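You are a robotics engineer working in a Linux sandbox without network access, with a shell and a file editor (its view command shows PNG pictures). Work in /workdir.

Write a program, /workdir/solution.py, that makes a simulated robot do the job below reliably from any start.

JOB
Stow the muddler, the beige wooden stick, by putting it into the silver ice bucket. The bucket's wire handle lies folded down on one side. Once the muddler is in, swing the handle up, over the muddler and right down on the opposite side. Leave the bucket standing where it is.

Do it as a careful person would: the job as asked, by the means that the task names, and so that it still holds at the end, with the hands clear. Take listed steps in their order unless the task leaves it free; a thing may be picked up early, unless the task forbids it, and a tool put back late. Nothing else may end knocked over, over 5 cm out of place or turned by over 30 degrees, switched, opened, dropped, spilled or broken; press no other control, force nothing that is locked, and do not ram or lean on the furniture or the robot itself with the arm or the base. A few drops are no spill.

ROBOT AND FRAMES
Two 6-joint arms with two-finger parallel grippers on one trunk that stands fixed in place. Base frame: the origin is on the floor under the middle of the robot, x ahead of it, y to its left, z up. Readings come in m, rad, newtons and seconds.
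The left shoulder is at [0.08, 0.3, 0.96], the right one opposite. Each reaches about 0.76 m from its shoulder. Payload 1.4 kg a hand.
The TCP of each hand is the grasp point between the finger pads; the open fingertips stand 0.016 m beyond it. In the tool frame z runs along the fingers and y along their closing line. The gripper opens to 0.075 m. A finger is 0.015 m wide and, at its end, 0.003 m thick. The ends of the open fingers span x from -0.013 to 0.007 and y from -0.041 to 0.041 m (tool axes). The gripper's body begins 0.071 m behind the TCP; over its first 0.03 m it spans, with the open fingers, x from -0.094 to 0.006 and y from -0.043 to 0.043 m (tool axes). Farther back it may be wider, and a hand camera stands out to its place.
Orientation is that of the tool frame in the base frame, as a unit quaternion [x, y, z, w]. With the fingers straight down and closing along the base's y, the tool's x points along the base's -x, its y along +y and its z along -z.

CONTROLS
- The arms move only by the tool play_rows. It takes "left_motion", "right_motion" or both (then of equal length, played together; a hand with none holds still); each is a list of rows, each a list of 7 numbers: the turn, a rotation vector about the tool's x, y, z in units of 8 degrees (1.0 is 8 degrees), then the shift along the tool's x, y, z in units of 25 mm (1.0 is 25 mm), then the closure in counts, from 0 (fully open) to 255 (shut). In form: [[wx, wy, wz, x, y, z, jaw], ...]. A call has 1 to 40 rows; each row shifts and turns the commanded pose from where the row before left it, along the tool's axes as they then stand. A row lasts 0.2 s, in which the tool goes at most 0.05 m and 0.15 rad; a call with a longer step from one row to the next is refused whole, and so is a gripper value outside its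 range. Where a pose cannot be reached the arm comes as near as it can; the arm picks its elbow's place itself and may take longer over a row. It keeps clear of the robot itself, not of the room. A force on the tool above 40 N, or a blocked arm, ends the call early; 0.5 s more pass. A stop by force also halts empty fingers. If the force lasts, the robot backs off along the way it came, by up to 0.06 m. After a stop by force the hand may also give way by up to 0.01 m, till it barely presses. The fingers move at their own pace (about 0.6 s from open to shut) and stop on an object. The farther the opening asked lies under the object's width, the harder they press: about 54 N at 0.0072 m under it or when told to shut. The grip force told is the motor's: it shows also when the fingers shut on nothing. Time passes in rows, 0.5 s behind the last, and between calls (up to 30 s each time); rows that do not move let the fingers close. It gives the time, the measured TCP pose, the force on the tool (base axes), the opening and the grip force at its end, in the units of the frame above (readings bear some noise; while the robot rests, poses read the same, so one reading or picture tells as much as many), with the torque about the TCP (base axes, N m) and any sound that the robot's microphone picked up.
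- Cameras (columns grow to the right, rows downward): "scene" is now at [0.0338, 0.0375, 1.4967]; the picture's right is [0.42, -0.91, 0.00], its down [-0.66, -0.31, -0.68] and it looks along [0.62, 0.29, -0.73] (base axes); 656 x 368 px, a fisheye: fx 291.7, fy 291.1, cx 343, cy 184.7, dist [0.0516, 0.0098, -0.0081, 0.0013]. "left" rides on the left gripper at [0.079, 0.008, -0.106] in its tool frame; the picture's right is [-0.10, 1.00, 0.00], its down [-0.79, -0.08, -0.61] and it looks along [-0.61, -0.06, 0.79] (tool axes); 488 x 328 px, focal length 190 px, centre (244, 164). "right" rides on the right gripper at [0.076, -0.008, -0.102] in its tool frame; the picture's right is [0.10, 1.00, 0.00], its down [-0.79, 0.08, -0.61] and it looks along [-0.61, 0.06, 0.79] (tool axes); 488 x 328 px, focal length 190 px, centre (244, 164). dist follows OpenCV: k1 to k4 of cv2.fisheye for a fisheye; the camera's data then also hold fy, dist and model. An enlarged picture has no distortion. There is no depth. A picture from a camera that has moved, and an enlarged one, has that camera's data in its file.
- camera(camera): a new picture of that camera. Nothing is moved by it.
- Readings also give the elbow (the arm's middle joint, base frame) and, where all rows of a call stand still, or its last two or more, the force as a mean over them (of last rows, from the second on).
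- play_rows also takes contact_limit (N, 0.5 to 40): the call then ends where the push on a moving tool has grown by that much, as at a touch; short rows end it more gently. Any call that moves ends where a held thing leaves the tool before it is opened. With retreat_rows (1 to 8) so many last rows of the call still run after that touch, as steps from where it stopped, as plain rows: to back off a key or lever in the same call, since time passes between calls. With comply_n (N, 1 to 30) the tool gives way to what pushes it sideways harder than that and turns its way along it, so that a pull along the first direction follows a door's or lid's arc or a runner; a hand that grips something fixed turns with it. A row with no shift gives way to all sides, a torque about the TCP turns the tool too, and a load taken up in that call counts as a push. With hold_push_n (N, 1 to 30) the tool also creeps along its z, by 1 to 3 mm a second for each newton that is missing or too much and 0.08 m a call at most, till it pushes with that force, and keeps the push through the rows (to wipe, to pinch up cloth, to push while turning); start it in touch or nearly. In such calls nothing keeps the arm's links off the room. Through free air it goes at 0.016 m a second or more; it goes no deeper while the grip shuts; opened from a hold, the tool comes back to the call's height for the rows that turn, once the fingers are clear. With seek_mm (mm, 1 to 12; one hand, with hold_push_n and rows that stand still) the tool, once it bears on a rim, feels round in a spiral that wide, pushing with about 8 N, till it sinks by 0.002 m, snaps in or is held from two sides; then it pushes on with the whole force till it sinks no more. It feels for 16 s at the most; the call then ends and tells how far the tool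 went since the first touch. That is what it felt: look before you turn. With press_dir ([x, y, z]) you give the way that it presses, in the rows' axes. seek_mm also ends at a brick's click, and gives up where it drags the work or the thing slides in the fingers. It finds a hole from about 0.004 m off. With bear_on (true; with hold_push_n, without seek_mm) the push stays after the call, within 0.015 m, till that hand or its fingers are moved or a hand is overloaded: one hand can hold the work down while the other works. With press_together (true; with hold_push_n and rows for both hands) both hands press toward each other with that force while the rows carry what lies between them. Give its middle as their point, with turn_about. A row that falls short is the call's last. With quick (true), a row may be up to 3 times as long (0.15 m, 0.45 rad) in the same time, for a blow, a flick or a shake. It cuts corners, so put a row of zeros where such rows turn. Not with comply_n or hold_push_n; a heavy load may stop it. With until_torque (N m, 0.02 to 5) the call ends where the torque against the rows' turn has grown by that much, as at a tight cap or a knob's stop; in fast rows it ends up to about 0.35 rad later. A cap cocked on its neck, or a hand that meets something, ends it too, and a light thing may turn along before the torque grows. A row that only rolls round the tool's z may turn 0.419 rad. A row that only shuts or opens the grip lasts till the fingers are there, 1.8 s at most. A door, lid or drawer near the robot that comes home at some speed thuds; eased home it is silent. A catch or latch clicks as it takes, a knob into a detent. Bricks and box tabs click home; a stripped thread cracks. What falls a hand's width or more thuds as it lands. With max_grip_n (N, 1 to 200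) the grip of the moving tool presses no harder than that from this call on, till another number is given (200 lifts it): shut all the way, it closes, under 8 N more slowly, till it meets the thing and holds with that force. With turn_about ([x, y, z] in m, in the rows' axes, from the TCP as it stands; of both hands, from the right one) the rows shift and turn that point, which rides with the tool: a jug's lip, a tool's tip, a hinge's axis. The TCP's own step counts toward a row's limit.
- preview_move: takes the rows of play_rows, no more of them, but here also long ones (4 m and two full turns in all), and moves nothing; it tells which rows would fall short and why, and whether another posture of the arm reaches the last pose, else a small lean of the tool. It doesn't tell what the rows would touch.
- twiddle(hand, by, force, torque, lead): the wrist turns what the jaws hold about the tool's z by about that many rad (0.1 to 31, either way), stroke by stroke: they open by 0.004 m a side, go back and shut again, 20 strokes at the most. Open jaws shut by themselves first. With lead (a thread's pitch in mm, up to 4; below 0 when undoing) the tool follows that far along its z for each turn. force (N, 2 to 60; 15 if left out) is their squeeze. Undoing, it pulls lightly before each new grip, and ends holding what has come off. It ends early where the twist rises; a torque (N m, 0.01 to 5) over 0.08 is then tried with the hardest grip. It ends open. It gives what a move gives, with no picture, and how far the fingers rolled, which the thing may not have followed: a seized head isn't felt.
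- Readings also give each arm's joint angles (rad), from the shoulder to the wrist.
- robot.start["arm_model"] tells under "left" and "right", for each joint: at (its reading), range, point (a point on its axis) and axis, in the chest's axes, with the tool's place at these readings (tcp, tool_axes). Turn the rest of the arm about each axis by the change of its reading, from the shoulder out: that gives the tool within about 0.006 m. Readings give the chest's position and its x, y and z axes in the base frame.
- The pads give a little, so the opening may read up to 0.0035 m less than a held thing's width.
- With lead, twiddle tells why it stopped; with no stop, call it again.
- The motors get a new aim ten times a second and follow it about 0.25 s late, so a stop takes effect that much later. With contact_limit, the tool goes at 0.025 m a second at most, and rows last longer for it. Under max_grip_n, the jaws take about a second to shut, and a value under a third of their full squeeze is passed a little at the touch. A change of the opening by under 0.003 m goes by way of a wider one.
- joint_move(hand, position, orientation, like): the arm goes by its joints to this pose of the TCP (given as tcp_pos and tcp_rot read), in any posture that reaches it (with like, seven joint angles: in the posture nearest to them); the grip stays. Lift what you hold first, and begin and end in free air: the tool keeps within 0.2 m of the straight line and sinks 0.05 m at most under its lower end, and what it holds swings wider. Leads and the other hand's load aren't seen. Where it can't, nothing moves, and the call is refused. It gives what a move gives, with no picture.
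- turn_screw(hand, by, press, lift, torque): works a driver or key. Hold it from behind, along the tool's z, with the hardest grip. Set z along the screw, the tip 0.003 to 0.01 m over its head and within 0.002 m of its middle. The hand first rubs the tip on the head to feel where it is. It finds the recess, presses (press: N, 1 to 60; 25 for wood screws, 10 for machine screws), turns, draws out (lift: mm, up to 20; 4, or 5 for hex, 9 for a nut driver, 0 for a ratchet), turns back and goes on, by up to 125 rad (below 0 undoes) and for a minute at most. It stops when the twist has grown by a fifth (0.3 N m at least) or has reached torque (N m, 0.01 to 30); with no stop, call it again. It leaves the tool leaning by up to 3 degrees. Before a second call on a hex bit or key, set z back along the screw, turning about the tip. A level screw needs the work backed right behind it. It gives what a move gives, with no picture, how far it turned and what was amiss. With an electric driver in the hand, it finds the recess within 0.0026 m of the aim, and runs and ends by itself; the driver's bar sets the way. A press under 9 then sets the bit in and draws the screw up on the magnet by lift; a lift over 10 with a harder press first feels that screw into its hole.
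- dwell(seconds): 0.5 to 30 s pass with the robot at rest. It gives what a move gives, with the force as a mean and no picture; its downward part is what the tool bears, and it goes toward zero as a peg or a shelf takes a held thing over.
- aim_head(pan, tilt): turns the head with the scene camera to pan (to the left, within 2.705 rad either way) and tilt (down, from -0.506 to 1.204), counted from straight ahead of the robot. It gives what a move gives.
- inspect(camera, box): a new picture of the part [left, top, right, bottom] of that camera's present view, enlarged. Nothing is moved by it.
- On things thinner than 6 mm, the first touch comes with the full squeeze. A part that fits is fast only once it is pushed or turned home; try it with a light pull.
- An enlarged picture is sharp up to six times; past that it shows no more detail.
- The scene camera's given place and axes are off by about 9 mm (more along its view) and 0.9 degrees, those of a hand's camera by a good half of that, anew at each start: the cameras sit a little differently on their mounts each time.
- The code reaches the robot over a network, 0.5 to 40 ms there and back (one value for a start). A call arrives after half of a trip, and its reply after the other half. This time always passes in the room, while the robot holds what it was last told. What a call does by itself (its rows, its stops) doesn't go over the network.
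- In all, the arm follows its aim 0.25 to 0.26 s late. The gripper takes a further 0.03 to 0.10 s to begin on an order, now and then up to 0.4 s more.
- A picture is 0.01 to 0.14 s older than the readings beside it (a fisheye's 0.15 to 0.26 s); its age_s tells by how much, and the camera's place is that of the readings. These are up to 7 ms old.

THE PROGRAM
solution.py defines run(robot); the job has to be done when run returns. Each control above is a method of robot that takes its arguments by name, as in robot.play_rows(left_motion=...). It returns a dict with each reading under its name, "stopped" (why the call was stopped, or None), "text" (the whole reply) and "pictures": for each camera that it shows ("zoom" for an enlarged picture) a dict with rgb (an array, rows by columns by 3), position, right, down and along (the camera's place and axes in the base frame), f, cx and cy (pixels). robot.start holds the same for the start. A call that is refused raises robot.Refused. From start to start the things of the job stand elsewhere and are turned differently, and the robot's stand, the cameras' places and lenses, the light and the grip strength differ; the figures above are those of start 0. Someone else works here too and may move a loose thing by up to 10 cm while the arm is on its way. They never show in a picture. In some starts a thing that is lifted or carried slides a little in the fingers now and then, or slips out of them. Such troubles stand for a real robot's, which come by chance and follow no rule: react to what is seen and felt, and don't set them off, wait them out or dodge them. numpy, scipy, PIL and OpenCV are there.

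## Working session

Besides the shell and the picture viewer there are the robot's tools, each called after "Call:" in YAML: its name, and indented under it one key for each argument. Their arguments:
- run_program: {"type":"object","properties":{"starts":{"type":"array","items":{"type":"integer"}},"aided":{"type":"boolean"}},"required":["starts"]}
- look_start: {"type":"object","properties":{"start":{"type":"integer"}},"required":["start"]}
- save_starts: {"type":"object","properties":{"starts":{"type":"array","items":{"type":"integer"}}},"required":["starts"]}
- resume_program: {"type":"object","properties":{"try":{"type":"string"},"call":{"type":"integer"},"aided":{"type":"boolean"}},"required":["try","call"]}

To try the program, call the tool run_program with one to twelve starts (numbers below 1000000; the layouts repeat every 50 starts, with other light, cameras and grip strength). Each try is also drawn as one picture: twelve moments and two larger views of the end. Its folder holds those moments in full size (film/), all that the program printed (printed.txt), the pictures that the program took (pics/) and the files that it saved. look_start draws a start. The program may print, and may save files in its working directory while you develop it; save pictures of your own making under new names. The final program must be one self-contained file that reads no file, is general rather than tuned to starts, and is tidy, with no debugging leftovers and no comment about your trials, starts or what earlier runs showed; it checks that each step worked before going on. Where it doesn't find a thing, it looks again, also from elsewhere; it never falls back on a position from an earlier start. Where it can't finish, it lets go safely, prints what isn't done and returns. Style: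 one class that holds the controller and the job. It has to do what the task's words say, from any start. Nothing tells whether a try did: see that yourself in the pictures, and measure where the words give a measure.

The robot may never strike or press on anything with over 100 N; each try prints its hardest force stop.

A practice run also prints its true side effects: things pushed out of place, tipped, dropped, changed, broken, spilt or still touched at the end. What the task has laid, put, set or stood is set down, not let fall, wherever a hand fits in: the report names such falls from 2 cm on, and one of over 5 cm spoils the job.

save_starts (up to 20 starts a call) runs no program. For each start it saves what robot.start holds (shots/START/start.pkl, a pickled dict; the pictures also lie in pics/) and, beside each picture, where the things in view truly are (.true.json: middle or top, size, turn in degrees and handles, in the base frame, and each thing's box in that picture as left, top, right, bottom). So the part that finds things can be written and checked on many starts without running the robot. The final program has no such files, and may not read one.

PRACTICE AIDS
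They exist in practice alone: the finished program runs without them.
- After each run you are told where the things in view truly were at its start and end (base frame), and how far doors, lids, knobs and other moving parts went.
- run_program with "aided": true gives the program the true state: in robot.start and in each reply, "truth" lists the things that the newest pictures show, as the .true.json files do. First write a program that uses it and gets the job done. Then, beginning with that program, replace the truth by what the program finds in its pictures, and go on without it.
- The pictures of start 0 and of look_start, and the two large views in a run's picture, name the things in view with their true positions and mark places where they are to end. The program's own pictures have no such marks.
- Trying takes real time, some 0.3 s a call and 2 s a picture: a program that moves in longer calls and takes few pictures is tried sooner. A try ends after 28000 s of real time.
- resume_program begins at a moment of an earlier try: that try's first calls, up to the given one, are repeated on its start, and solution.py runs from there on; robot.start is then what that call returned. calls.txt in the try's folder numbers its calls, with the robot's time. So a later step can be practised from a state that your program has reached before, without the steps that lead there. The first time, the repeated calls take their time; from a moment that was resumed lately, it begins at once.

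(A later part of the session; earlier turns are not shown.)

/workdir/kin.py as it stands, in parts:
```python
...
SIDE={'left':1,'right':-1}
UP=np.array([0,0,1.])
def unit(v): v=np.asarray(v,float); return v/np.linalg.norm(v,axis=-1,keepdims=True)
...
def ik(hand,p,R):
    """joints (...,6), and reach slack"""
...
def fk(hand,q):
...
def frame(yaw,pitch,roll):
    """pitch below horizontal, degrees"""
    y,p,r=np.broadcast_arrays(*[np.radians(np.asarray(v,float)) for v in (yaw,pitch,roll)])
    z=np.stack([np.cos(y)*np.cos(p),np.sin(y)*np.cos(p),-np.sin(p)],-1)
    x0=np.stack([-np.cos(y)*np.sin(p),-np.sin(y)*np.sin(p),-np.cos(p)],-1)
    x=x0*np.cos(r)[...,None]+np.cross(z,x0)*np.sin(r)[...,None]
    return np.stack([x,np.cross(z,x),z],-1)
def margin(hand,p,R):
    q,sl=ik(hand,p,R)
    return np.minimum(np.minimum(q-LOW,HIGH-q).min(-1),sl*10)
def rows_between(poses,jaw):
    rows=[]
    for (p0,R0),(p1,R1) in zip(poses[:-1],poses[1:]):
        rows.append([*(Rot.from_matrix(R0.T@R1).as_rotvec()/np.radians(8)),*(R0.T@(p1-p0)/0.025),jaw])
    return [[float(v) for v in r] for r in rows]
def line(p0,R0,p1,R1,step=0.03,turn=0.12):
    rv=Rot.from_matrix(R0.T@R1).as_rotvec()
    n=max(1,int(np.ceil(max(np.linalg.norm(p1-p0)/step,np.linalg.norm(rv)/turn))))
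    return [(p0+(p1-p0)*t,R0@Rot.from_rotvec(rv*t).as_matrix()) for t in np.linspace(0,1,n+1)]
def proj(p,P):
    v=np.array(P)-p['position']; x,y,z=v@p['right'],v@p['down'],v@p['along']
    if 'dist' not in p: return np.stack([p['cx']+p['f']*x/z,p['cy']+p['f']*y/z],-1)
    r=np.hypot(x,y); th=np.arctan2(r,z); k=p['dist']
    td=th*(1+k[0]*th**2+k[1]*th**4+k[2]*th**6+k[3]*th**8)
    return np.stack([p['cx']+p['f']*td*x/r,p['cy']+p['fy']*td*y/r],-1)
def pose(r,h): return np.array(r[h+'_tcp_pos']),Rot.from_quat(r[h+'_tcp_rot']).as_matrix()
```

```bash
cd /workdir; cut -c1-150 runs/004_start0/printed.txt | head -18; ls runs/004_start0/pics | grep png; cat > mont.py <<'E'
import sys,glob
from PIL import Image,ImageDraw
out=sys.argv[1]; cols=int(sys.argv[2]); w=int(sys.argv[3]); fs=sys.argv[4:]
ims=[Image.open(f).convert('RGB') for f in fs]
ims=[i.resize((w,int(i.height*w/i.width)),Image.LANCZOS) for i in ims]
h=max(i.height for i in ims)
W=Image.new('RGB',(w*cols,h*((len(ims)+cols-1)//cols)))
for k,(i,f) in enumerate(zip(ims,fs)):
    ImageDraw.Draw(i).text((3,3),'/'.join(f.split('/')[-3:]).replace('/pics','').replace('.png',''),fill=(255,0,255)); W.paste(i,(k%cols*w,k//cols*h))
W.save(out)
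E
python3 mont.py pics/a.png 3 600 $(ls runs/004_start0/pics/*zoom.png | head -6)
```

```text
start 1.5 [ 0.397  -0.2973  0.8841] [0.3, 0.6, 0.1] None  [ 0.005   0.468   1.63    1.044   0.0048 -0.005 ] 
zero 2.4 [ 0.397  -0.2973  0.8841] [0.2, 1.1, 0.3] None  [ 0.005   0.468   1.63    1.044   0.0048 -0.005 ] 
zero 3.4 [ 0.397  -0.2973  0.8841] [0.2, 0.6, 0.0] None  [ 0.005   0.468   1.63    1.044   0.0048 -0.005 ] 
zero 4.3 [ 0.397  -0.2973  0.8841] [0.7, 0.1, 0.7] None  [ 0.005   0.468   1.63    1.044   0.0048 -0.005 ] 
up2 5.0 [ 0.3967 -0.2966  0.8844] [2.6, -0.3, -0.6] None ('err', array([-0.0003,  0.0007, -0.0017]), array([ 0.    , -0.0003,  0.1146])) [ 0.007   0.4
up2 5.8 [ 0.3952 -0.2975  0.8849] [-1.3, 0.1, -1.8] None ('err', array([-0.0018, -0.0002, -0.0032]), array([-0.0017,  0.3438,  0.001 ])) [ 0.005   0.4
up2 6.5 [ 0.3937 -0.2976  0.8853] [2.3, -0.2, -2.7] None ('err', array([-0.0033, -0.0003, -0.0048]), array([-0.0034,  0.6875,  0.0021])) [ 0.005   0.4
up2 7.2 [ 0.3932 -0.2972  0.8857] [0.8, -0.3, -2.3] None ('err', array([-0.0038,  0.0001, -0.0064]), array([-0.004 ,  0.8021,  0.0024])) [ 0.005   0.4
up2 8.0 [ 0.3939 -0.2972  0.8881] [-1.6, -0.4, -2.9] None ('err', array([-0.0031,  0.0002, -0.006 ]), array([-0.004 ,  0.8018,  0.117 ])) [ 0.007   0.
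up2 8.7 [ 0.3944 -0.2972  0.8907] [-3.0, -0.9, -2.0] None ('err', array([-0.0026,  0.0002, -0.0054]), array([-0.004 ,  0.8018,  0.117 ])) [ 0.007   0.
up2 9.4 [ 0.3943 -0.2974  0.8917] [-0.1, 0.2, -2.1] None ('err', array([-0.0027, -0.    , -0.0064]), array([-0.0046,  0.9167,  0.0028])) [ 0.005   0.4
up2 10.2 [ 0.3951 -0.2978  0.894 ] [-0.1, 0.0, -2.9] None ('err', array([-0.0019, -0.0004, -0.0061]), array([-0.004 ,  0.8021,  0.0024])) [ 0.005   0.
go 11.7 [ 0.4479 -0.3001  0.9979] [5.5, 1.1, 3.3] None ('err', array([-0.0021, -0.0001, -0.0021]), array([0.162 , 0.7052, 0.2805])) [-0.002   0.14    
dwell 12.7 [ 0.4479 -0.3002  0.9978] [3.1, 0.4, 2.3] None ('err', array([-0.0021, -0.0002, -0.0022]), array([0.162 , 0.8161, 0.2806])) [-0.002   0.141
go 15.2 [ 0.5486 -0.2041  1.1543] [0.3, 0.8, 1.1] None ('err', array([-0.0014, -0.0041,  0.0043]), array([-0.0235, -0.3332, -0.3829])) [ 0.12   -0.04 
dwell 16.3 [ 0.5483 -0.2029  1.1541] [-0.9, 0.1, 2.1] None ('err', array([-0.0017, -0.0029,  0.0041]), array([-0.0376, -0.2535, -0.2094])) [ 0.122  -0
go 19.1 [ 0.4489 -0.0032  1.1719] [-5.7, -2.7, -3.6] None ('err', array([-0.0011, -0.0032,  0.0019]), array([ 0.2863, -0.5154, -0.7445])) [ 0.325   0.
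dwell 20.1 [ 0.4488 -0.0032  1.172 ] [-3.9, -1.0, -1.4] None ('err', array([-0.0012, -0.0032,  0.002 ]), array([ 0.2292, -0.5729, -0.5729])) [ 0.325  
000_left.png
000_right.png
000_scene.png
020_scene.png
021_zoom.png
024_scene.png
025_zoom.png
028_scene.png
029_zoom.png
032_scene.png
033_zoom.png
036_scene.png
037_zoom.png
038_right.png
041_scene.png
042_zoom.png
043_right.png
044_zoom.png
```

View /workdir/pics/a.png

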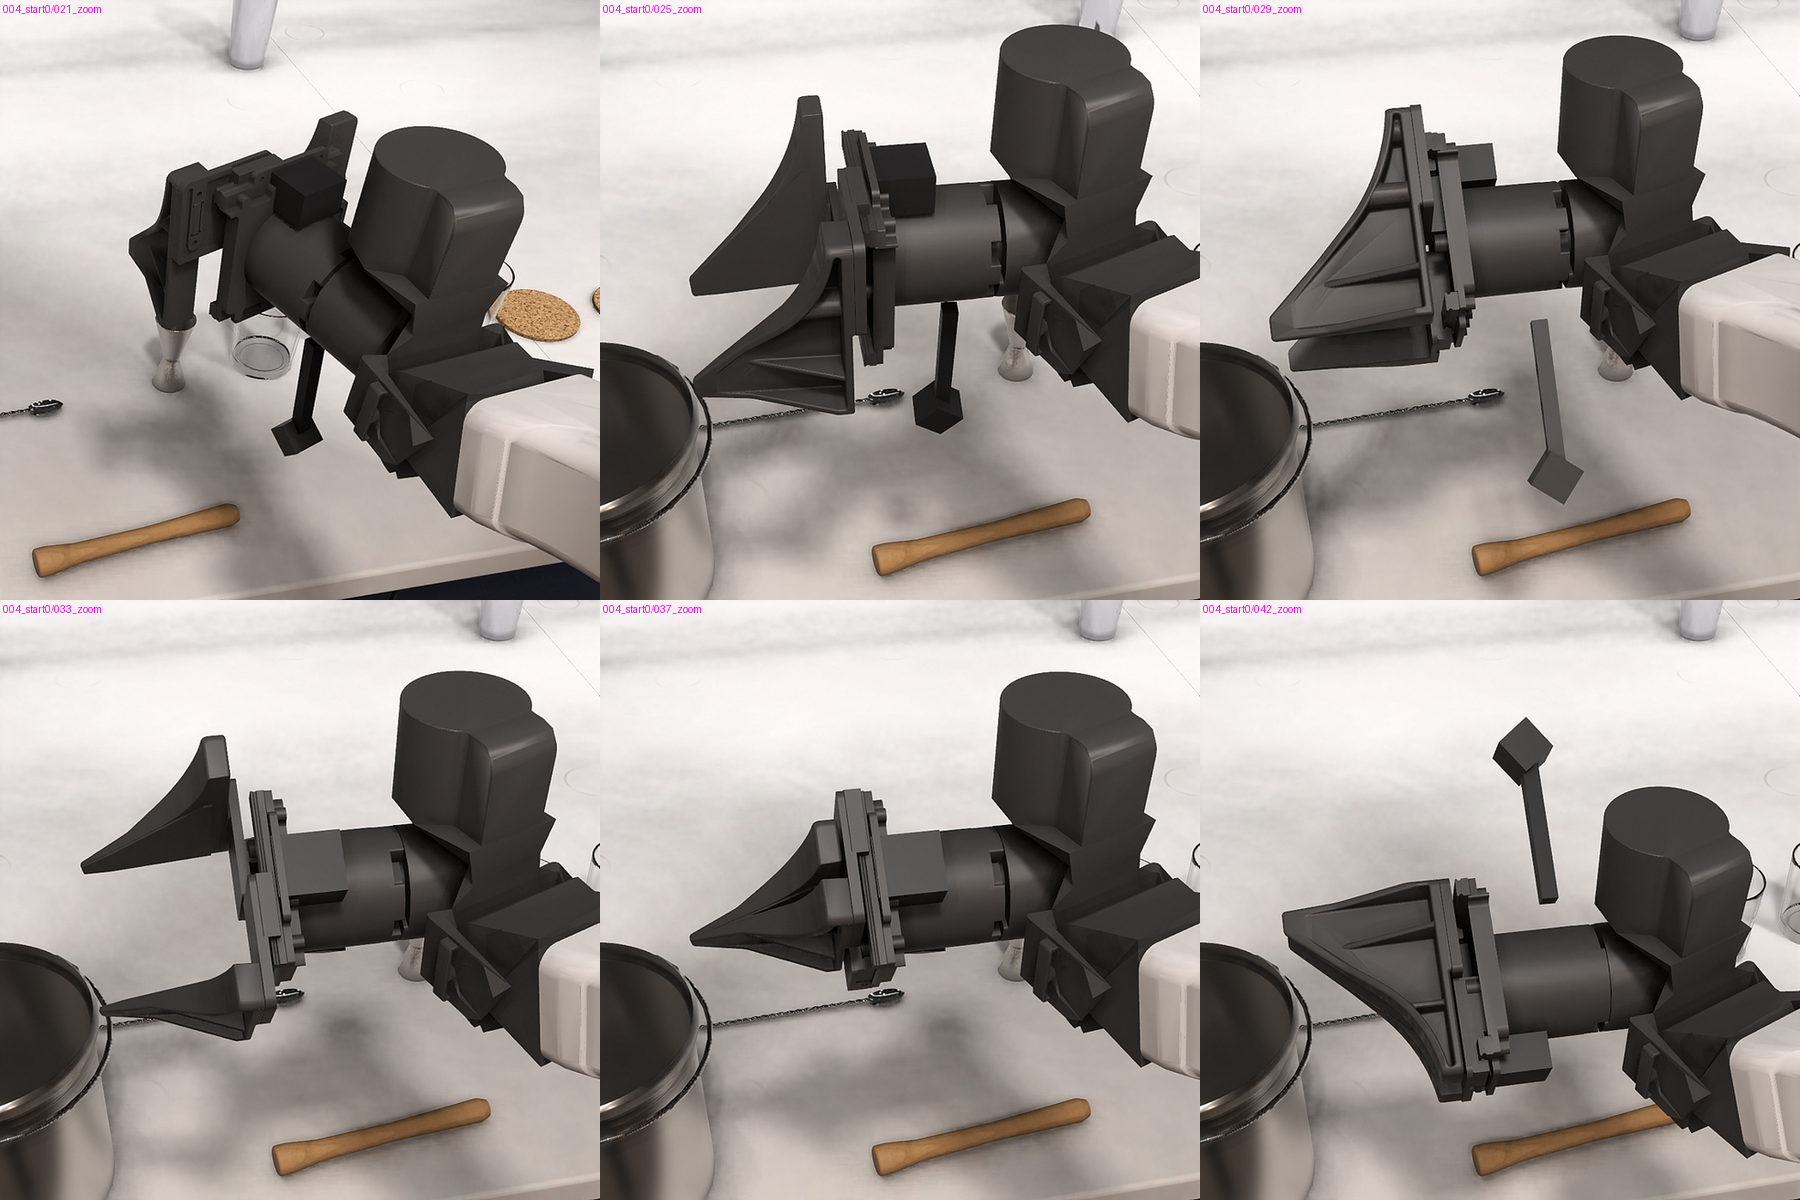

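```bash
cd /workdir; python3 mont.py pics/a.png 3 600 runs/004_start0/pics/{038_right,043_right,044_zoom}.png
```

```text
(no output)
```

View /workdir/pics/a.png

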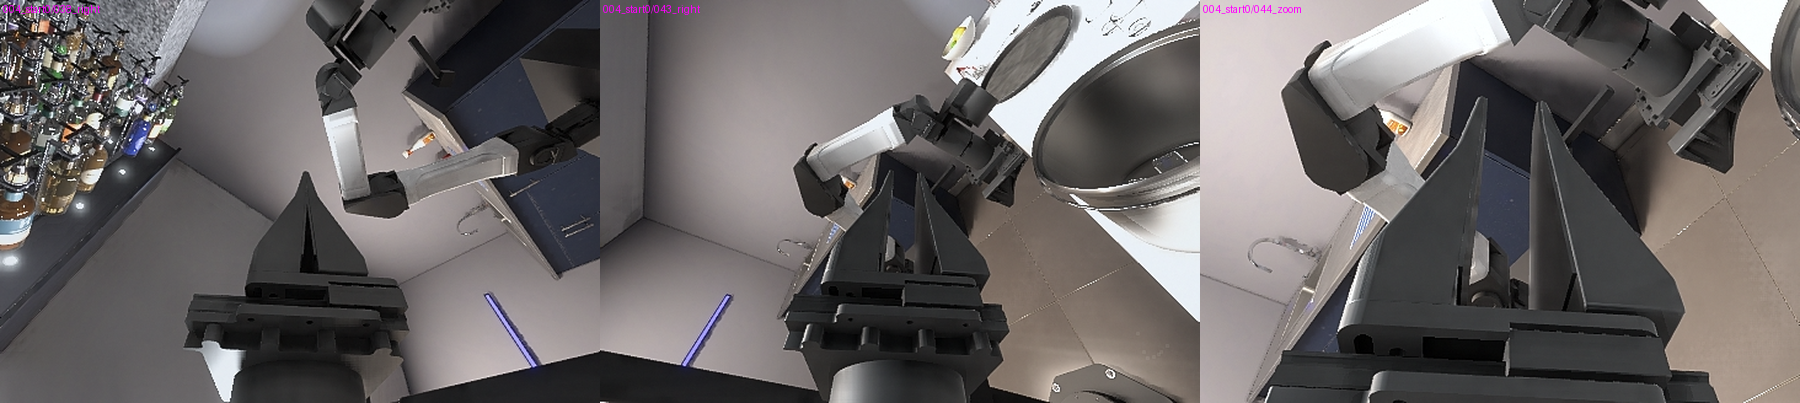

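```bash
cd /workdir; cat kin.py > solution.py; cat >> solution.py <<'E'
np.set_printoptions(precision=4,suppress=True,linewidth=200)
import pickle
def run(robot):
    r=robot.aim_head(pan=0.1,tilt=0.85)
    r=robot.camera(camera='scene')
    T={t['name']:t for t in r['truth']}; B=np.array(T['ice bucket']['centre'])
    h='left'; c=pose(r,h); log=[]
    def go(p,R,jaw=0):
        nonlocal c,r
        q0=ik(h,*c)[0]; q1=ik(h,p,R)[0]
        n=int(np.abs(q1-q0).max()/0.06)+2
        P,RR,_=fk(h,q0+np.linspace(0,1,n)[:,None]*(q1-q0))
        rows=rows_between([c]+list(zip(P[1:],RR[1:])),jaw)
        for i in range(0,len(rows),40): r=robot.play_rows(**{h+'_motion':rows[i:i+40]})
        c=(P[-1],RR[-1]); print(pose(r,h)[0]-c[0],r['stopped'])
    def shot(P,w=0.12):
        s=robot.camera(camera=h); p=s['pictures'][h]
        print([(t['name'],t['centre'],t.get('size')) for t in s['truth'] if 'cube' in t['name']])
        u,v=proj(p,P); w=w*190/((P-p['position'])@p['along'])
        robot.inspect(camera=h,box=[int(max(u-w,0)),int(max(v-w,0)),int(min(u+w,488)),int(min(v+w,328))])
    go(np.array([0.33,0.33,1.0]),frame(0,60,0))
    go(np.array([0.42,0.33,1.2]),frame(0,10,0),255)
    # search views into the bucket
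    rng=np.random.default_rng(0); N=400000
    q=rng.uniform([-1.2,-1,0.3,-1.5,-1.5,-2],[0.6,1.5,2.5,1.5,1.5,2],(N,6))
    P,R,_=fk(h,q); C=P+R@np.array([0.079,0.008,-0.106])
    top=B+[0,0,0.095]
    v=np.einsum('nji,nj->ni',R,top-C); al=v@[-0.61,-0.06,0.79]; u=v@[-0.1,1,0]/al; w=v@[-0.79,-0.08,-0.61]/al
    ok=(al>0.1)&(P[:,2]>1.09)&(C[:,2]>1.12)&(np.abs(u)<0.9)&(w>-0.5)&(w<0.2)&((np.abs(u)>0.6)|(w<-0.4))
    sc=np.where(ok,unit(C-top)[:,2],-1); i=sc.argmax(); print(sc[i],q[i],P[i],C[i])
    qq=q[i].copy(); go(P[i]+[0,0,0.05],R[i],255); go(P[i],R[i],255); shot(top)
    go(np.array([0.42,0.33,1.2]),frame(0,10,0),255)
    for roll,dz,pit in ((90,0.0,0),(90,0.01,25),(0,0.03,30)):
        H=np.array(T['ice bucket handle']['handles'][0]); 
        d=unit([B[0]-0.08,B[1]-0.3,0]); yaw=np.degrees(np.arctan2(d[1],d[0]))
        p=np.array([*(B[:2]-d[:2]*0.17),0.99+dz]); print(margin(h,p,frame(yaw,pit,roll)))
        go(p+[-0.03,0,0.08],frame(yaw,pit,roll),100); go(p,frame(yaw,pit,roll),100); shot(top)
E
```

```text
(no output)
```

Call:
run_program:
  starts: [4]
  aided: true

```text
start 4: the program crashed; ended at 1 s after 2 calls; force stops 0; side effects: none; picture: runs/005_start4/film.png
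truly, at the start (base frame, m): muddler middle [0.553, -0.268, 0.834], turned -47.0 degrees; ice bucket middle [0.57, 0.088, 0.915], turned -90.0 degrees; ice bucket handle middle [0.506, 0.089, 0.987], turned to 93.0 degrees (shut 93.0, open -93.0); jigger middle [0.78, -0.235, 0.864], turned -90.0 degrees; garnish dish middle [0.795, 0.33, 0.835], turned -88.0 degrees; tumbler middle [0.795, -0.35, 0.866], turned -90.0 degrees; top tool unit drawer middle [0.73, -0.122, 0.692], slid to 0.0 (shut 0.0, open 0.475); bar spoon middle [0.755, -0.052, 0.824], turned -88.0 degrees; tumbler middle [0.807, -0.47, 0.866], turned -90.0 degrees
truly, at the end (base frame, m): muddler middle [0.553, -0.268, 0.834], turned -47.0 degrees; ice bucket middle [0.57, 0.088, 0.915], turned -90.0 degrees; ice bucket handle middle [0.506, 0.089, 0.987], turned to 93.0 degrees (shut 93.0, open -93.0); jigger middle [0.78, -0.235, 0.864], turned -90.0 degrees; garnish dish middle [0.795, 0.33, 0.835], turned -88.0 degrees; tumbler middle [0.795, -0.35, 0.866], turned -90.0 degrees; top tool unit drawer middle [0.73, -0.122, 0.692], slid to 0.0 (shut 0.0, open 0.475); bar spoon middle [0.755, -0.052, 0.824], turned -88.0 degrees; tumbler middle [0.807, -0.47, 0.866], turned -90.0 degrees
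truly, parts that move: ice bucket handle turns from 93 (shut) to -93 (open) degrees: 93 at the start, 93 to 93 on the way, 93 at the end; top tool unit drawer slides from 0 (shut) to 475 (open) mm: 0 at the start, 0 to 0 on the way, 0 at the end
Traceback (most recent call last):
  File "solution.py", line 68, in run
    h='left'; c=pose(r,h); log=[]
                ~~~~^^^^^
  File "solution.py", line 61, in pose
    def pose(r,h): return np.array(r[h+'_tcp_pos']),Rot.from_quat(r[h+'_tcp_rot']).as_matrix()
                                   ~^^^^^^^^^^^^^^
KeyError: 'left_tcp_pos'
```

```bash
cd /workdir; sed -i "s/h='left'; c=pose(r,h)/h='left'; c=pose(robot.start,h)/" solution.py
```

```text
(no output)
```

Call:
run_program:
  starts: [4]
  aided: true

```text
start 4: the program ran to its end; ended at 48 s after 21 calls; force stops 0; side effects: none; picture: runs/006_start4/film.png
truly, at the start (base frame, m): muddler middle [0.553, -0.268, 0.834], turned -47.0 degrees; ice bucket middle [0.57, 0.088, 0.915], turned -90.0 degrees; ice bucket handle middle [0.506, 0.089, 0.987], turned to 93.0 degrees (shut 93.0, open -93.0); jigger middle [0.78, -0.235, 0.864], turned -90.0 degrees; garnish dish middle [0.795, 0.33, 0.835], turned -88.0 degrees; tumbler middle [0.795, -0.35, 0.866], turned -90.0 degrees; top tool unit drawer middle [0.73, -0.122, 0.692], slid to 0.0 (shut 0.0, open 0.475); bar spoon middle [0.755, -0.052, 0.824], turned -88.0 degrees; tumbler middle [0.807, -0.47, 0.866], turned -90.0 degrees
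truly, at the end (base frame, m): muddler middle [0.553, -0.268, 0.834], turned -47.0 degrees; ice bucket middle [0.57, 0.088, 0.915], turned -90.0 degrees; ice bucket handle middle [0.506, 0.089, 0.987], turned to 93.0 degrees (shut 93.0, open -93.0); jigger middle [0.78, -0.235, 0.864], turned -90.0 degrees; tumbler middle [0.795, -0.35, 0.866], turned -90.0 degrees; top tool unit drawer middle [0.73, -0.122, 0.692], slid to 0.0 (shut 0.0, open 0.475); bar spoon middle [0.755, -0.052, 0.824], turned -88.0 degrees; tumbler middle [0.807, -0.47, 0.866], turned -90.0 degrees
truly, parts that move: ice bucket handle turns from 93 (shut) to -93 (open) degrees: 93 at the start, 93 to 93 on the way, 93 at the end; top tool unit drawer slides from 0 (shut) to 475 (open) mm: 0 at the start, 0 to 0 on the way, 0 at the end
[ 0.0007  0.0001 -0.0001] None
[-0.0001  0.0021 -0.005 ] None
0.9781814272679005 [-0.6718  0.5883  1.1872  0.3458  0.5451  1.8907] [0.599  0.0272 1.0986] [0.5311 0.0901 1.1933]
[-0.0018  0.0025  0.0016] None
[ 0.0012 -0.0011 -0.0066] None
[('ice cube', [0.57, 0.045, 0.836], [0.026, 0.026, 0.024]), ('ice cube', [0.607, 0.067, 0.836], [0.026, 0.026, 0.024]), ('ice cube', [0.57, 0.088, 0.836], [0.026, 0.026, 0.024]), ('ice cube', [0.533, 0.067, 0.836], [0.026, 0.026, 0.024]), ('ice cube', [0.607, 0.11, 0.836], [0.026, 0.026, 0.024]), ('ice cube', [0.533, 0.11, 0.836], [0.026, 0.026, 0.024]), ('ice cube', [0.57, 0.131, 0.836], [0.026, 0.026, 0.024])]
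[ 0.0003 -0.0007 -0.001 ] None
0.12288254957763489
[0.0011 0.0004 0.0004] None
[ 0.0002 -0.0005  0.0016] None
[('ice cube', [0.533, 0.11, 0.836], [0.026, 0.026, 0.024]), ('ice cube', [0.533, 0.067, 0.836], [0.026, 0.026, 0.024]), ('ice cube', [0.57, 0.131, 0.836], [0.026, 0.026, 0.024]), ('ice cube', [0.57, 0.088, 0.836], [0.026, 0.026, 0.024]), ('ice cube', [0.57, 0.045, 0.836], [0.026, 0.026, 0.024]), ('ice cube', [0.607, 0.11, 0.836], [0.026, 0.026, 0.024]), ('ice cube', [0.607, 0.067, 0.836], [0.026, 0.026, 0.024])]
0.48589381801994724
[ 0.0004  0.0003 -0.0053] None
[-0.0001  0.0004  0.0024] None
[]
0.8204268149627452
[ 0.0003  0.0003 -0.0046] None
[-0.0003 -0.0001  0.0024] None
[]
```

```bash
cd /workdir; python3 mont.py pics/a.png 4 490 $(ls runs/006*/pics/*left.png | tail -4) runs/006*/pics/*zoom.png
```

```text
(no output)
```

View /workdir/pics/a.png

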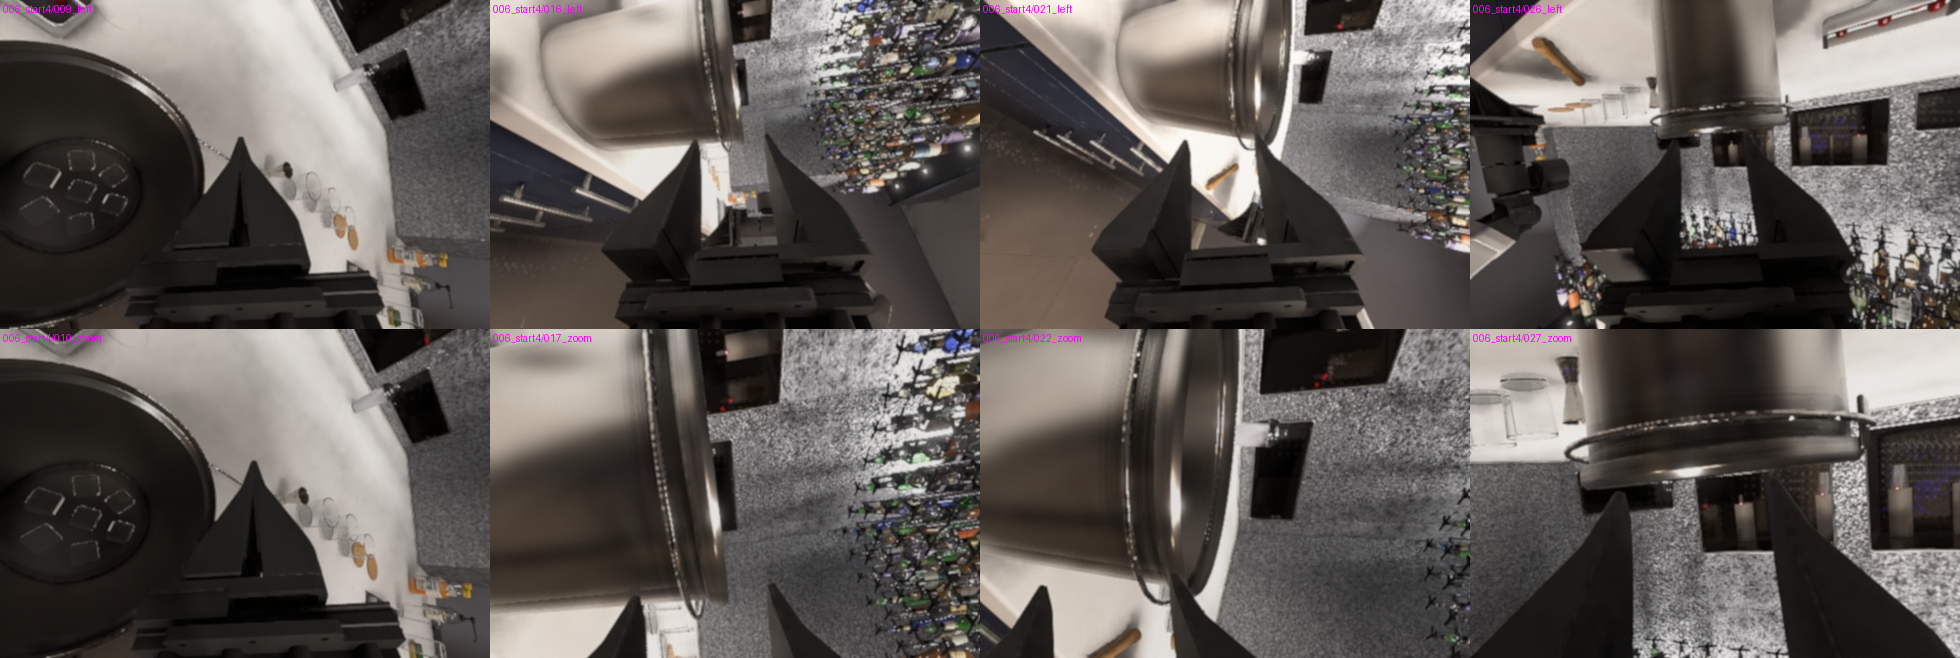

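```bash
cd /workdir; cat > exp.py <<'E'
np.set_printoptions(precision=4,suppress=True,linewidth=200)
import pickle
LOG=open('log.txt','w')
def log(*a): print(*a,file=LOG,flush=True)
class X:
    def __init__(s,robot):
        s.robot=robot; s.r=robot.start; s.c={h:pose(s.r,h) for h in SIDE}; s.T={}; s.jaw={'left':0,'right':0}; s.shots=[]
    def see(s,cam='scene'):
        r=s.robot.camera(camera=cam); s.T.update({t['name']:t for t in r['truth']}); s.p=r['pictures'][cam]; s.last=r['truth']; return s.p
    def play(s,h,poses,jaw=None,**k):
        if jaw is not None: s.jaw[h]=jaw
        rows=rows_between([s.c[h]]+list(poses),s.jaw[h])
        for i in range(0,len(rows),40):
            s.r=s.robot.play_rows(**{h+'_motion':rows[i:i+40]},**k)
            if s.r['stopped']: log('STOP',s.r['stopped'])
        for l in s.r['text'].split('\n'):
            if 'reach' in l or 'sound' in l or 'heard' in l: log(l)
        s.c[h]=poses[-1]
    def go(s,h,p,R,jaw=None):
        q0=ik(h,*s.c[h])[0]; q1=ik(h,np.array(p),R)[0]
        n=int(np.abs(q1-q0).max()/0.06)+2
        P,RR,_=fk(h,q0+np.linspace(0,1,n)[:,None]*(q1-q0)); s.play(h,list(zip(P[1:],RR[1:])),jaw)
    def lin(s,h,p,R=None,jaw=None,step=0.02,**k):
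        s.play(h,line(*s.c[h],np.array(p,float),s.c[h][1] if R is None else R,step)[1:],jaw,**k)
    def zoom(s,P,w,cam='scene'):
        p=s.p if cam=='scene' else s.see(cam)
        u,v=proj(p,P); w=w*p['f']/np.linalg.norm(P-p['position']); H,W=p['rgb'].shape[:2]
        r=s.robot.inspect(camera=cam,box=[int(max(u-w,0)),int(max(v-w,0)),int(min(u+w,W)),int(min(v+w,H))]); s.T.update({t['name']:t for t in r['truth']})
        return r['pictures']['zoom']
E
cat kin.py exp.py > solution.py; cat >> solution.py <<'E'
def run(robot):
    x=X(robot); robot.aim_head(pan=0.1,tilt=0.85); sp=x.see(); h='left'
    H=x.T['ice bucket handle']; C=np.array(H['pivot']); er=unit((np.array(H['handles'][0])-C)*[1,1,0])
    yaw=np.degrees(np.arctan2(-er[1],-er[0])); R=frame(yaw,40,90)
    gap=0.06; jaw=255*(1-gap/0.075)
    s=1 if R[2,1]<0 else -1
    tip=np.array([-0.003,s*gap/2,0.016])
    at=lambda r,z: C+er*r+UP*(z-0.99)-R@tip
    def st(tag):
        x.p=sp; x.zoom(C+er*0.06,0.13); log(tag,x.T['ice bucket handle']['now'],x.T['ice bucket']['centre'],x.T['ice bucket']['tilt'],pose(x.r,h)[0]-x.c[h][0],x.r[h+'_force'])
    x.go(h,[0.33,0.3,1.0],frame(0,60,0)); x.go(h,at(0.16,1.08),R,jaw); log(ik(h,*x.c[h]))
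    x.lin(h,at(0.125,0.97)); st('out'); x.see(h)
    for r in (0.105,0.097):
        x.lin(h,at(r,0.97),step=0.005); st(r)
    x.see(h)
    for z in (0.985,1.0,1.015):
        x.lin(h,at(0.097,z),step=0.005); st(z)
    x.see(h)
    for th in (65,50):
        t=np.radians(th); x.lin(h,at(0.088*np.sin(t),0.99+0.088*np.cos(t)),step=0.005); st(th)
    x.lin(h,at(0.13,1.06),step=0.005); st('away')
    robot.dwell(seconds=3); st('away')
E
```

```text
(no output)
```

Call:
run_program:
  starts: [4]
  aided: true

```text
start 4: the program ran to its end; ended at 26 s after 27 calls; force stops 0; side effects: none; picture: runs/007_start4/film.png
truly, at the start (base frame, m): muddler middle [0.553, -0.268, 0.834], turned -47.0 degrees; ice bucket middle [0.57, 0.088, 0.915], turned -90.0 degrees; ice bucket handle middle [0.506, 0.089, 0.987], turned to 93.0 degrees (shut 93.0, open -93.0); jigger middle [0.78, -0.235, 0.864], turned -90.0 degrees; garnish dish middle [0.795, 0.33, 0.835], turned -88.0 degrees; tumbler middle [0.795, -0.35, 0.866], turned -90.0 degrees; top tool unit drawer middle [0.73, -0.122, 0.692], slid to 0.0 (shut 0.0, open 0.475); bar spoon middle [0.755, -0.052, 0.824], turned -88.0 degrees; tumbler middle [0.807, -0.47, 0.866], turned -90.0 degrees
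truly, at the end (base frame, m): muddler middle [0.553, -0.268, 0.834], turned -47.0 degrees; ice bucket middle [0.57, 0.088, 0.915], turned -90.0 degrees; ice bucket handle middle [0.506, 0.089, 0.987], turned to 93.0 degrees (shut 93.0, open -93.0); ice cube middle [0.607, 0.067, 0.836], turned -23.0 degrees; jigger middle [0.78, -0.235, 0.864], turned -90.0 degrees; tumbler middle [0.795, -0.35, 0.866], turned -90.0 degrees; top tool unit drawer middle [0.73, -0.122, 0.692], slid to 0.0 (shut 0.0, open 0.475); bar spoon middle [0.755, -0.052, 0.824], turned -88.0 degrees; tumbler middle [0.807, -0.47, 0.866], turned -90.0 degrees
truly, parts that move: ice bucket handle turns from 93 (shut) to -93 (open) degrees: 93 at the start, 93 to 93 on the way, 93 at the end; top tool unit drawer slides from 0 (shut) to 475 (open) mm: 0 at the start, 0 to 0 on the way, 0 at the end
```

```bash
cd /workdir; d=$(ls -d runs/* | tail -1); cat $d/log.txt; python3 mont.py pics/a.png 5 390 $d/pics/*zoom.png $(ls $d/pics/*left.png | tail -3)
```

```text
(array([-0.8338,  0.1112,  1.4777,  0.8773,  0.6031,  0.9546]), np.float64(0.09567650790589305))
out 93.0 [0.57, 0.088, 0.915] 0 [-0.0004 -0.0004  0.0043] [-0.9, -1.6, 2.7]
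0.105 93.0 [0.57, 0.088, 0.915] 0 [-0.0034  0.0023 -0.0004] [-3.0, 2.8, -1.3]
0.097 93.0 [0.57, 0.088, 0.915] 0 [-0.0032  0.0017  0.0001] [-3.9, 1.5, -1.5]
0.985 93.0 [0.57, 0.088, 0.915] 0 [-0.0013  0.0005 -0.0031] [-3.6, 2.0, -3.8]
1.0 93.0 [0.57, 0.088, 0.915] 0 [-0.0009 -0.0001 -0.0063] [-2.2, 0.2, -2.2]
1.015 93.0 [0.57, 0.088, 0.915] 0 [-0.0007 -0.0006 -0.0075] [0.0, -0.3, -1.6]
65 93.0 [0.57, 0.088, 0.915] 0 [-0.0019 -0.0003  0.0009] [-3.5, 3.1, -1.7]
50 93.0 [0.57, 0.088, 0.915] 0 [-0.0015  0.0001  0.0015] [-4.9, 4.0, -3.0]
away 93.0 [0.57, 0.088, 0.915] 0 [ 0.0035 -0.003  -0.0012] [3.3, -2.4, 2.3]
away 93.0 [0.57, 0.088, 0.915] 0 [ 0.0035 -0.003  -0.0012] [3.3, -2.4, 2.3]
```

View /workdir/pics/a.png

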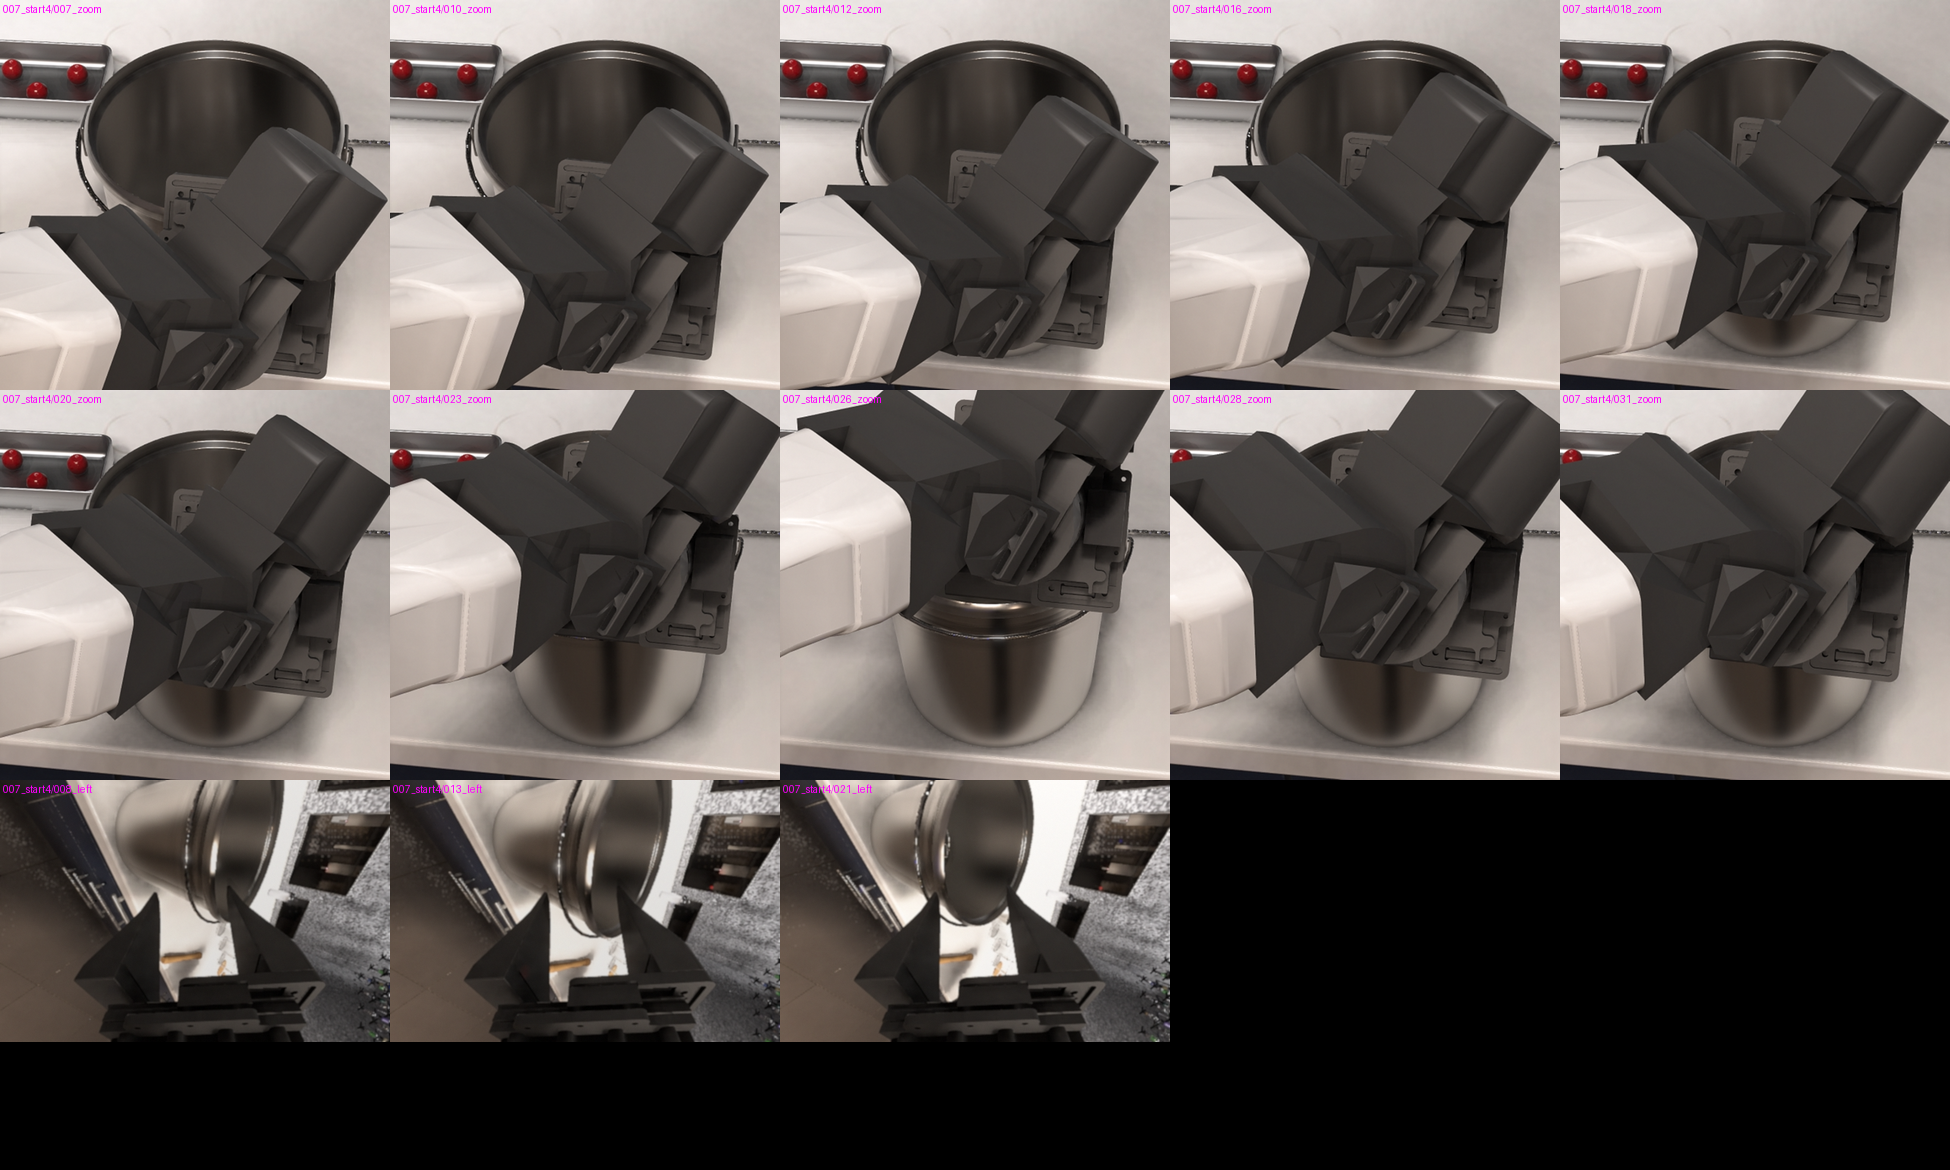

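```bash
cd /workdir; cat kin.py exp.py > solution.py; cat >> solution.py <<'E'
def run(robot):
    x=X(robot); robot.aim_head(pan=0.1,tilt=0.85); sp=x.see(); h='left'
    H=x.T['ice bucket handle']; C=np.array(H['pivot']); er=unit((np.array(H['handles'][0])-C)*[1,1,0])
    yaw=np.degrees(np.arctan2(-er[1],-er[0])); R=frame(yaw,40,90)
    gap=0.06; jaw=255*(1-gap/0.075)
    s=1 if R[2,1]<0 else -1
    tip=np.array([-0.003,s*gap/2,0.016])
    at=lambda r,z: C+er*r+UP*(z-0.99)-R@tip
    def st(tag):
        x.see(h); log(tag,x.T['ice bucket handle']['now'],x.T['ice bucket']['centre'],x.T['ice bucket']['tilt'],pose(x.r,h)[0]-x.c[h][0],x.r[h+'_force'],x.r[h+'_finger_gap'])
    x.go(h,[0.33,0.3,1.0],frame(0,60,0)); x.go(h,at(0.16,1.08),R,jaw); log(ik(h,*x.c[h]))
    for r in (0.093,0.089,0.085,0.08):
        x.lin(h,at(0.125,1.02)); x.lin(h,at(0.125,0.965)); x.lin(h,at(r,0.965),step=0.005); st(r)
        for z in (0.985,1.0,1.02):
            x.lin(h,at(r,z),step=0.005); st(z)
        if x.T['ice bucket handle']['now']<85: break
    for th in (65,50):
        t=np.radians(th); x.lin(h,at(0.085*np.sin(t),0.99+0.085*np.cos(t)),step=0.005); st(th)
    x.lin(h,at(0.13,1.04),step=0.005); st('away')
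    robot.dwell(seconds=3); st('away')
E
```

```text
(no output)
```

Call:
run_program:
  starts: [4]
  aided: true

```text
start 4: the program ran to its end; ended at 27 s after 22 calls; force stops 0; side effects: none; picture: runs/008_start4/film.png
truly, at the start (base frame, m): muddler middle [0.553, -0.268, 0.834], turned -47.0 degrees; ice bucket middle [0.57, 0.088, 0.915], turned -90.0 degrees; ice bucket handle middle [0.506, 0.089, 0.987], turned to 93.0 degrees (shut 93.0, open -93.0); jigger middle [0.78, -0.235, 0.864], turned -90.0 degrees; garnish dish middle [0.795, 0.33, 0.835], turned -88.0 degrees; tumbler middle [0.795, -0.35, 0.866], turned -90.0 degrees; top tool unit drawer middle [0.73, -0.122, 0.692], slid to 0.0 (shut 0.0, open 0.475); bar spoon middle [0.755, -0.052, 0.824], turned -88.0 degrees; tumbler middle [0.807, -0.47, 0.866], turned -90.0 degrees
truly, at the end (base frame, m): muddler middle [0.553, -0.268, 0.834], turned -47.0 degrees; ice bucket middle [0.57, 0.088, 0.915], turned -90.0 degrees; ice bucket handle middle [0.506, 0.089, 0.987], turned to 93.0 degrees (shut 93.0, open -93.0); ice cube middle [0.607, 0.066, 0.836], turned -23.0 degrees; jigger middle [0.78, -0.235, 0.864], turned -90.0 degrees; tumbler middle [0.795, -0.35, 0.866], turned -90.0 degrees; top tool unit drawer middle [0.73, -0.122, 0.692], slid to 0.0 (shut 0.0, open 0.475); bar spoon middle [0.755, -0.052, 0.824], turned -88.0 degrees; tumbler middle [0.807, -0.47, 0.866], turned -90.0 degrees
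truly, parts that move: ice bucket handle turns from 93 (shut) to -93 (open) degrees: 93 at the start, 51.6 to 93 on the way, 93 at the end; top tool unit drawer slides from 0 (shut) to 475 (open) mm: 0 at the start, 0 to 0 on the way, 0 at the end
```

```bash
cd /workdir; d=$(ls -d runs/* | tail -1); cat $d/log.txt; python3 mont.py pics/a.png 4 488 $(ls $d/pics/*left.png | tail -8)
```

```text
(array([-0.8338,  0.1112,  1.4777,  0.8773,  0.6031,  0.9546]), np.float64(0.09567650790589305))
0.093 93.0 [0.57, 0.088, 0.915] 0 [-0.0046  0.0018 -0.0004] [-4.2, 2.0, -0.4] 0.0598
0.985 92.6 [0.57, 0.088, 0.915] 0 [-0.002   0.0004 -0.0046] [-2.2, 2.3, -2.5] 0.0598
1.0 86.8 [0.57, 0.088, 0.915] 0 [-0.003   0.0009 -0.0081] [-2.0, 1.4, -2.8] 0.0598
1.02 77.2 [0.57, 0.088, 0.915] 0 [-0.0019  0.0009 -0.0102] [-3.2, 2.7, -4.1] 0.06
65 64.3 [0.57, 0.088, 0.915] 0 [-0.0044  0.0007 -0.0007] [-6.0, 4.4, -4.8] 0.06
50 51.6 [0.57, 0.088, 0.915] 0 [-0.0038  0.0004 -0.0012] [-5.4, 3.3, -3.3] 0.06
away 93.0 [0.57, 0.088, 0.915] 0 [ 0.0035 -0.0022 -0.0025] [5.4, -5.3, 3.1] 0.06
away 93.0 [0.57, 0.088, 0.915] 0 [ 0.0035 -0.0022 -0.0025] [5.4, -5.3, 3.1] 0.06
```

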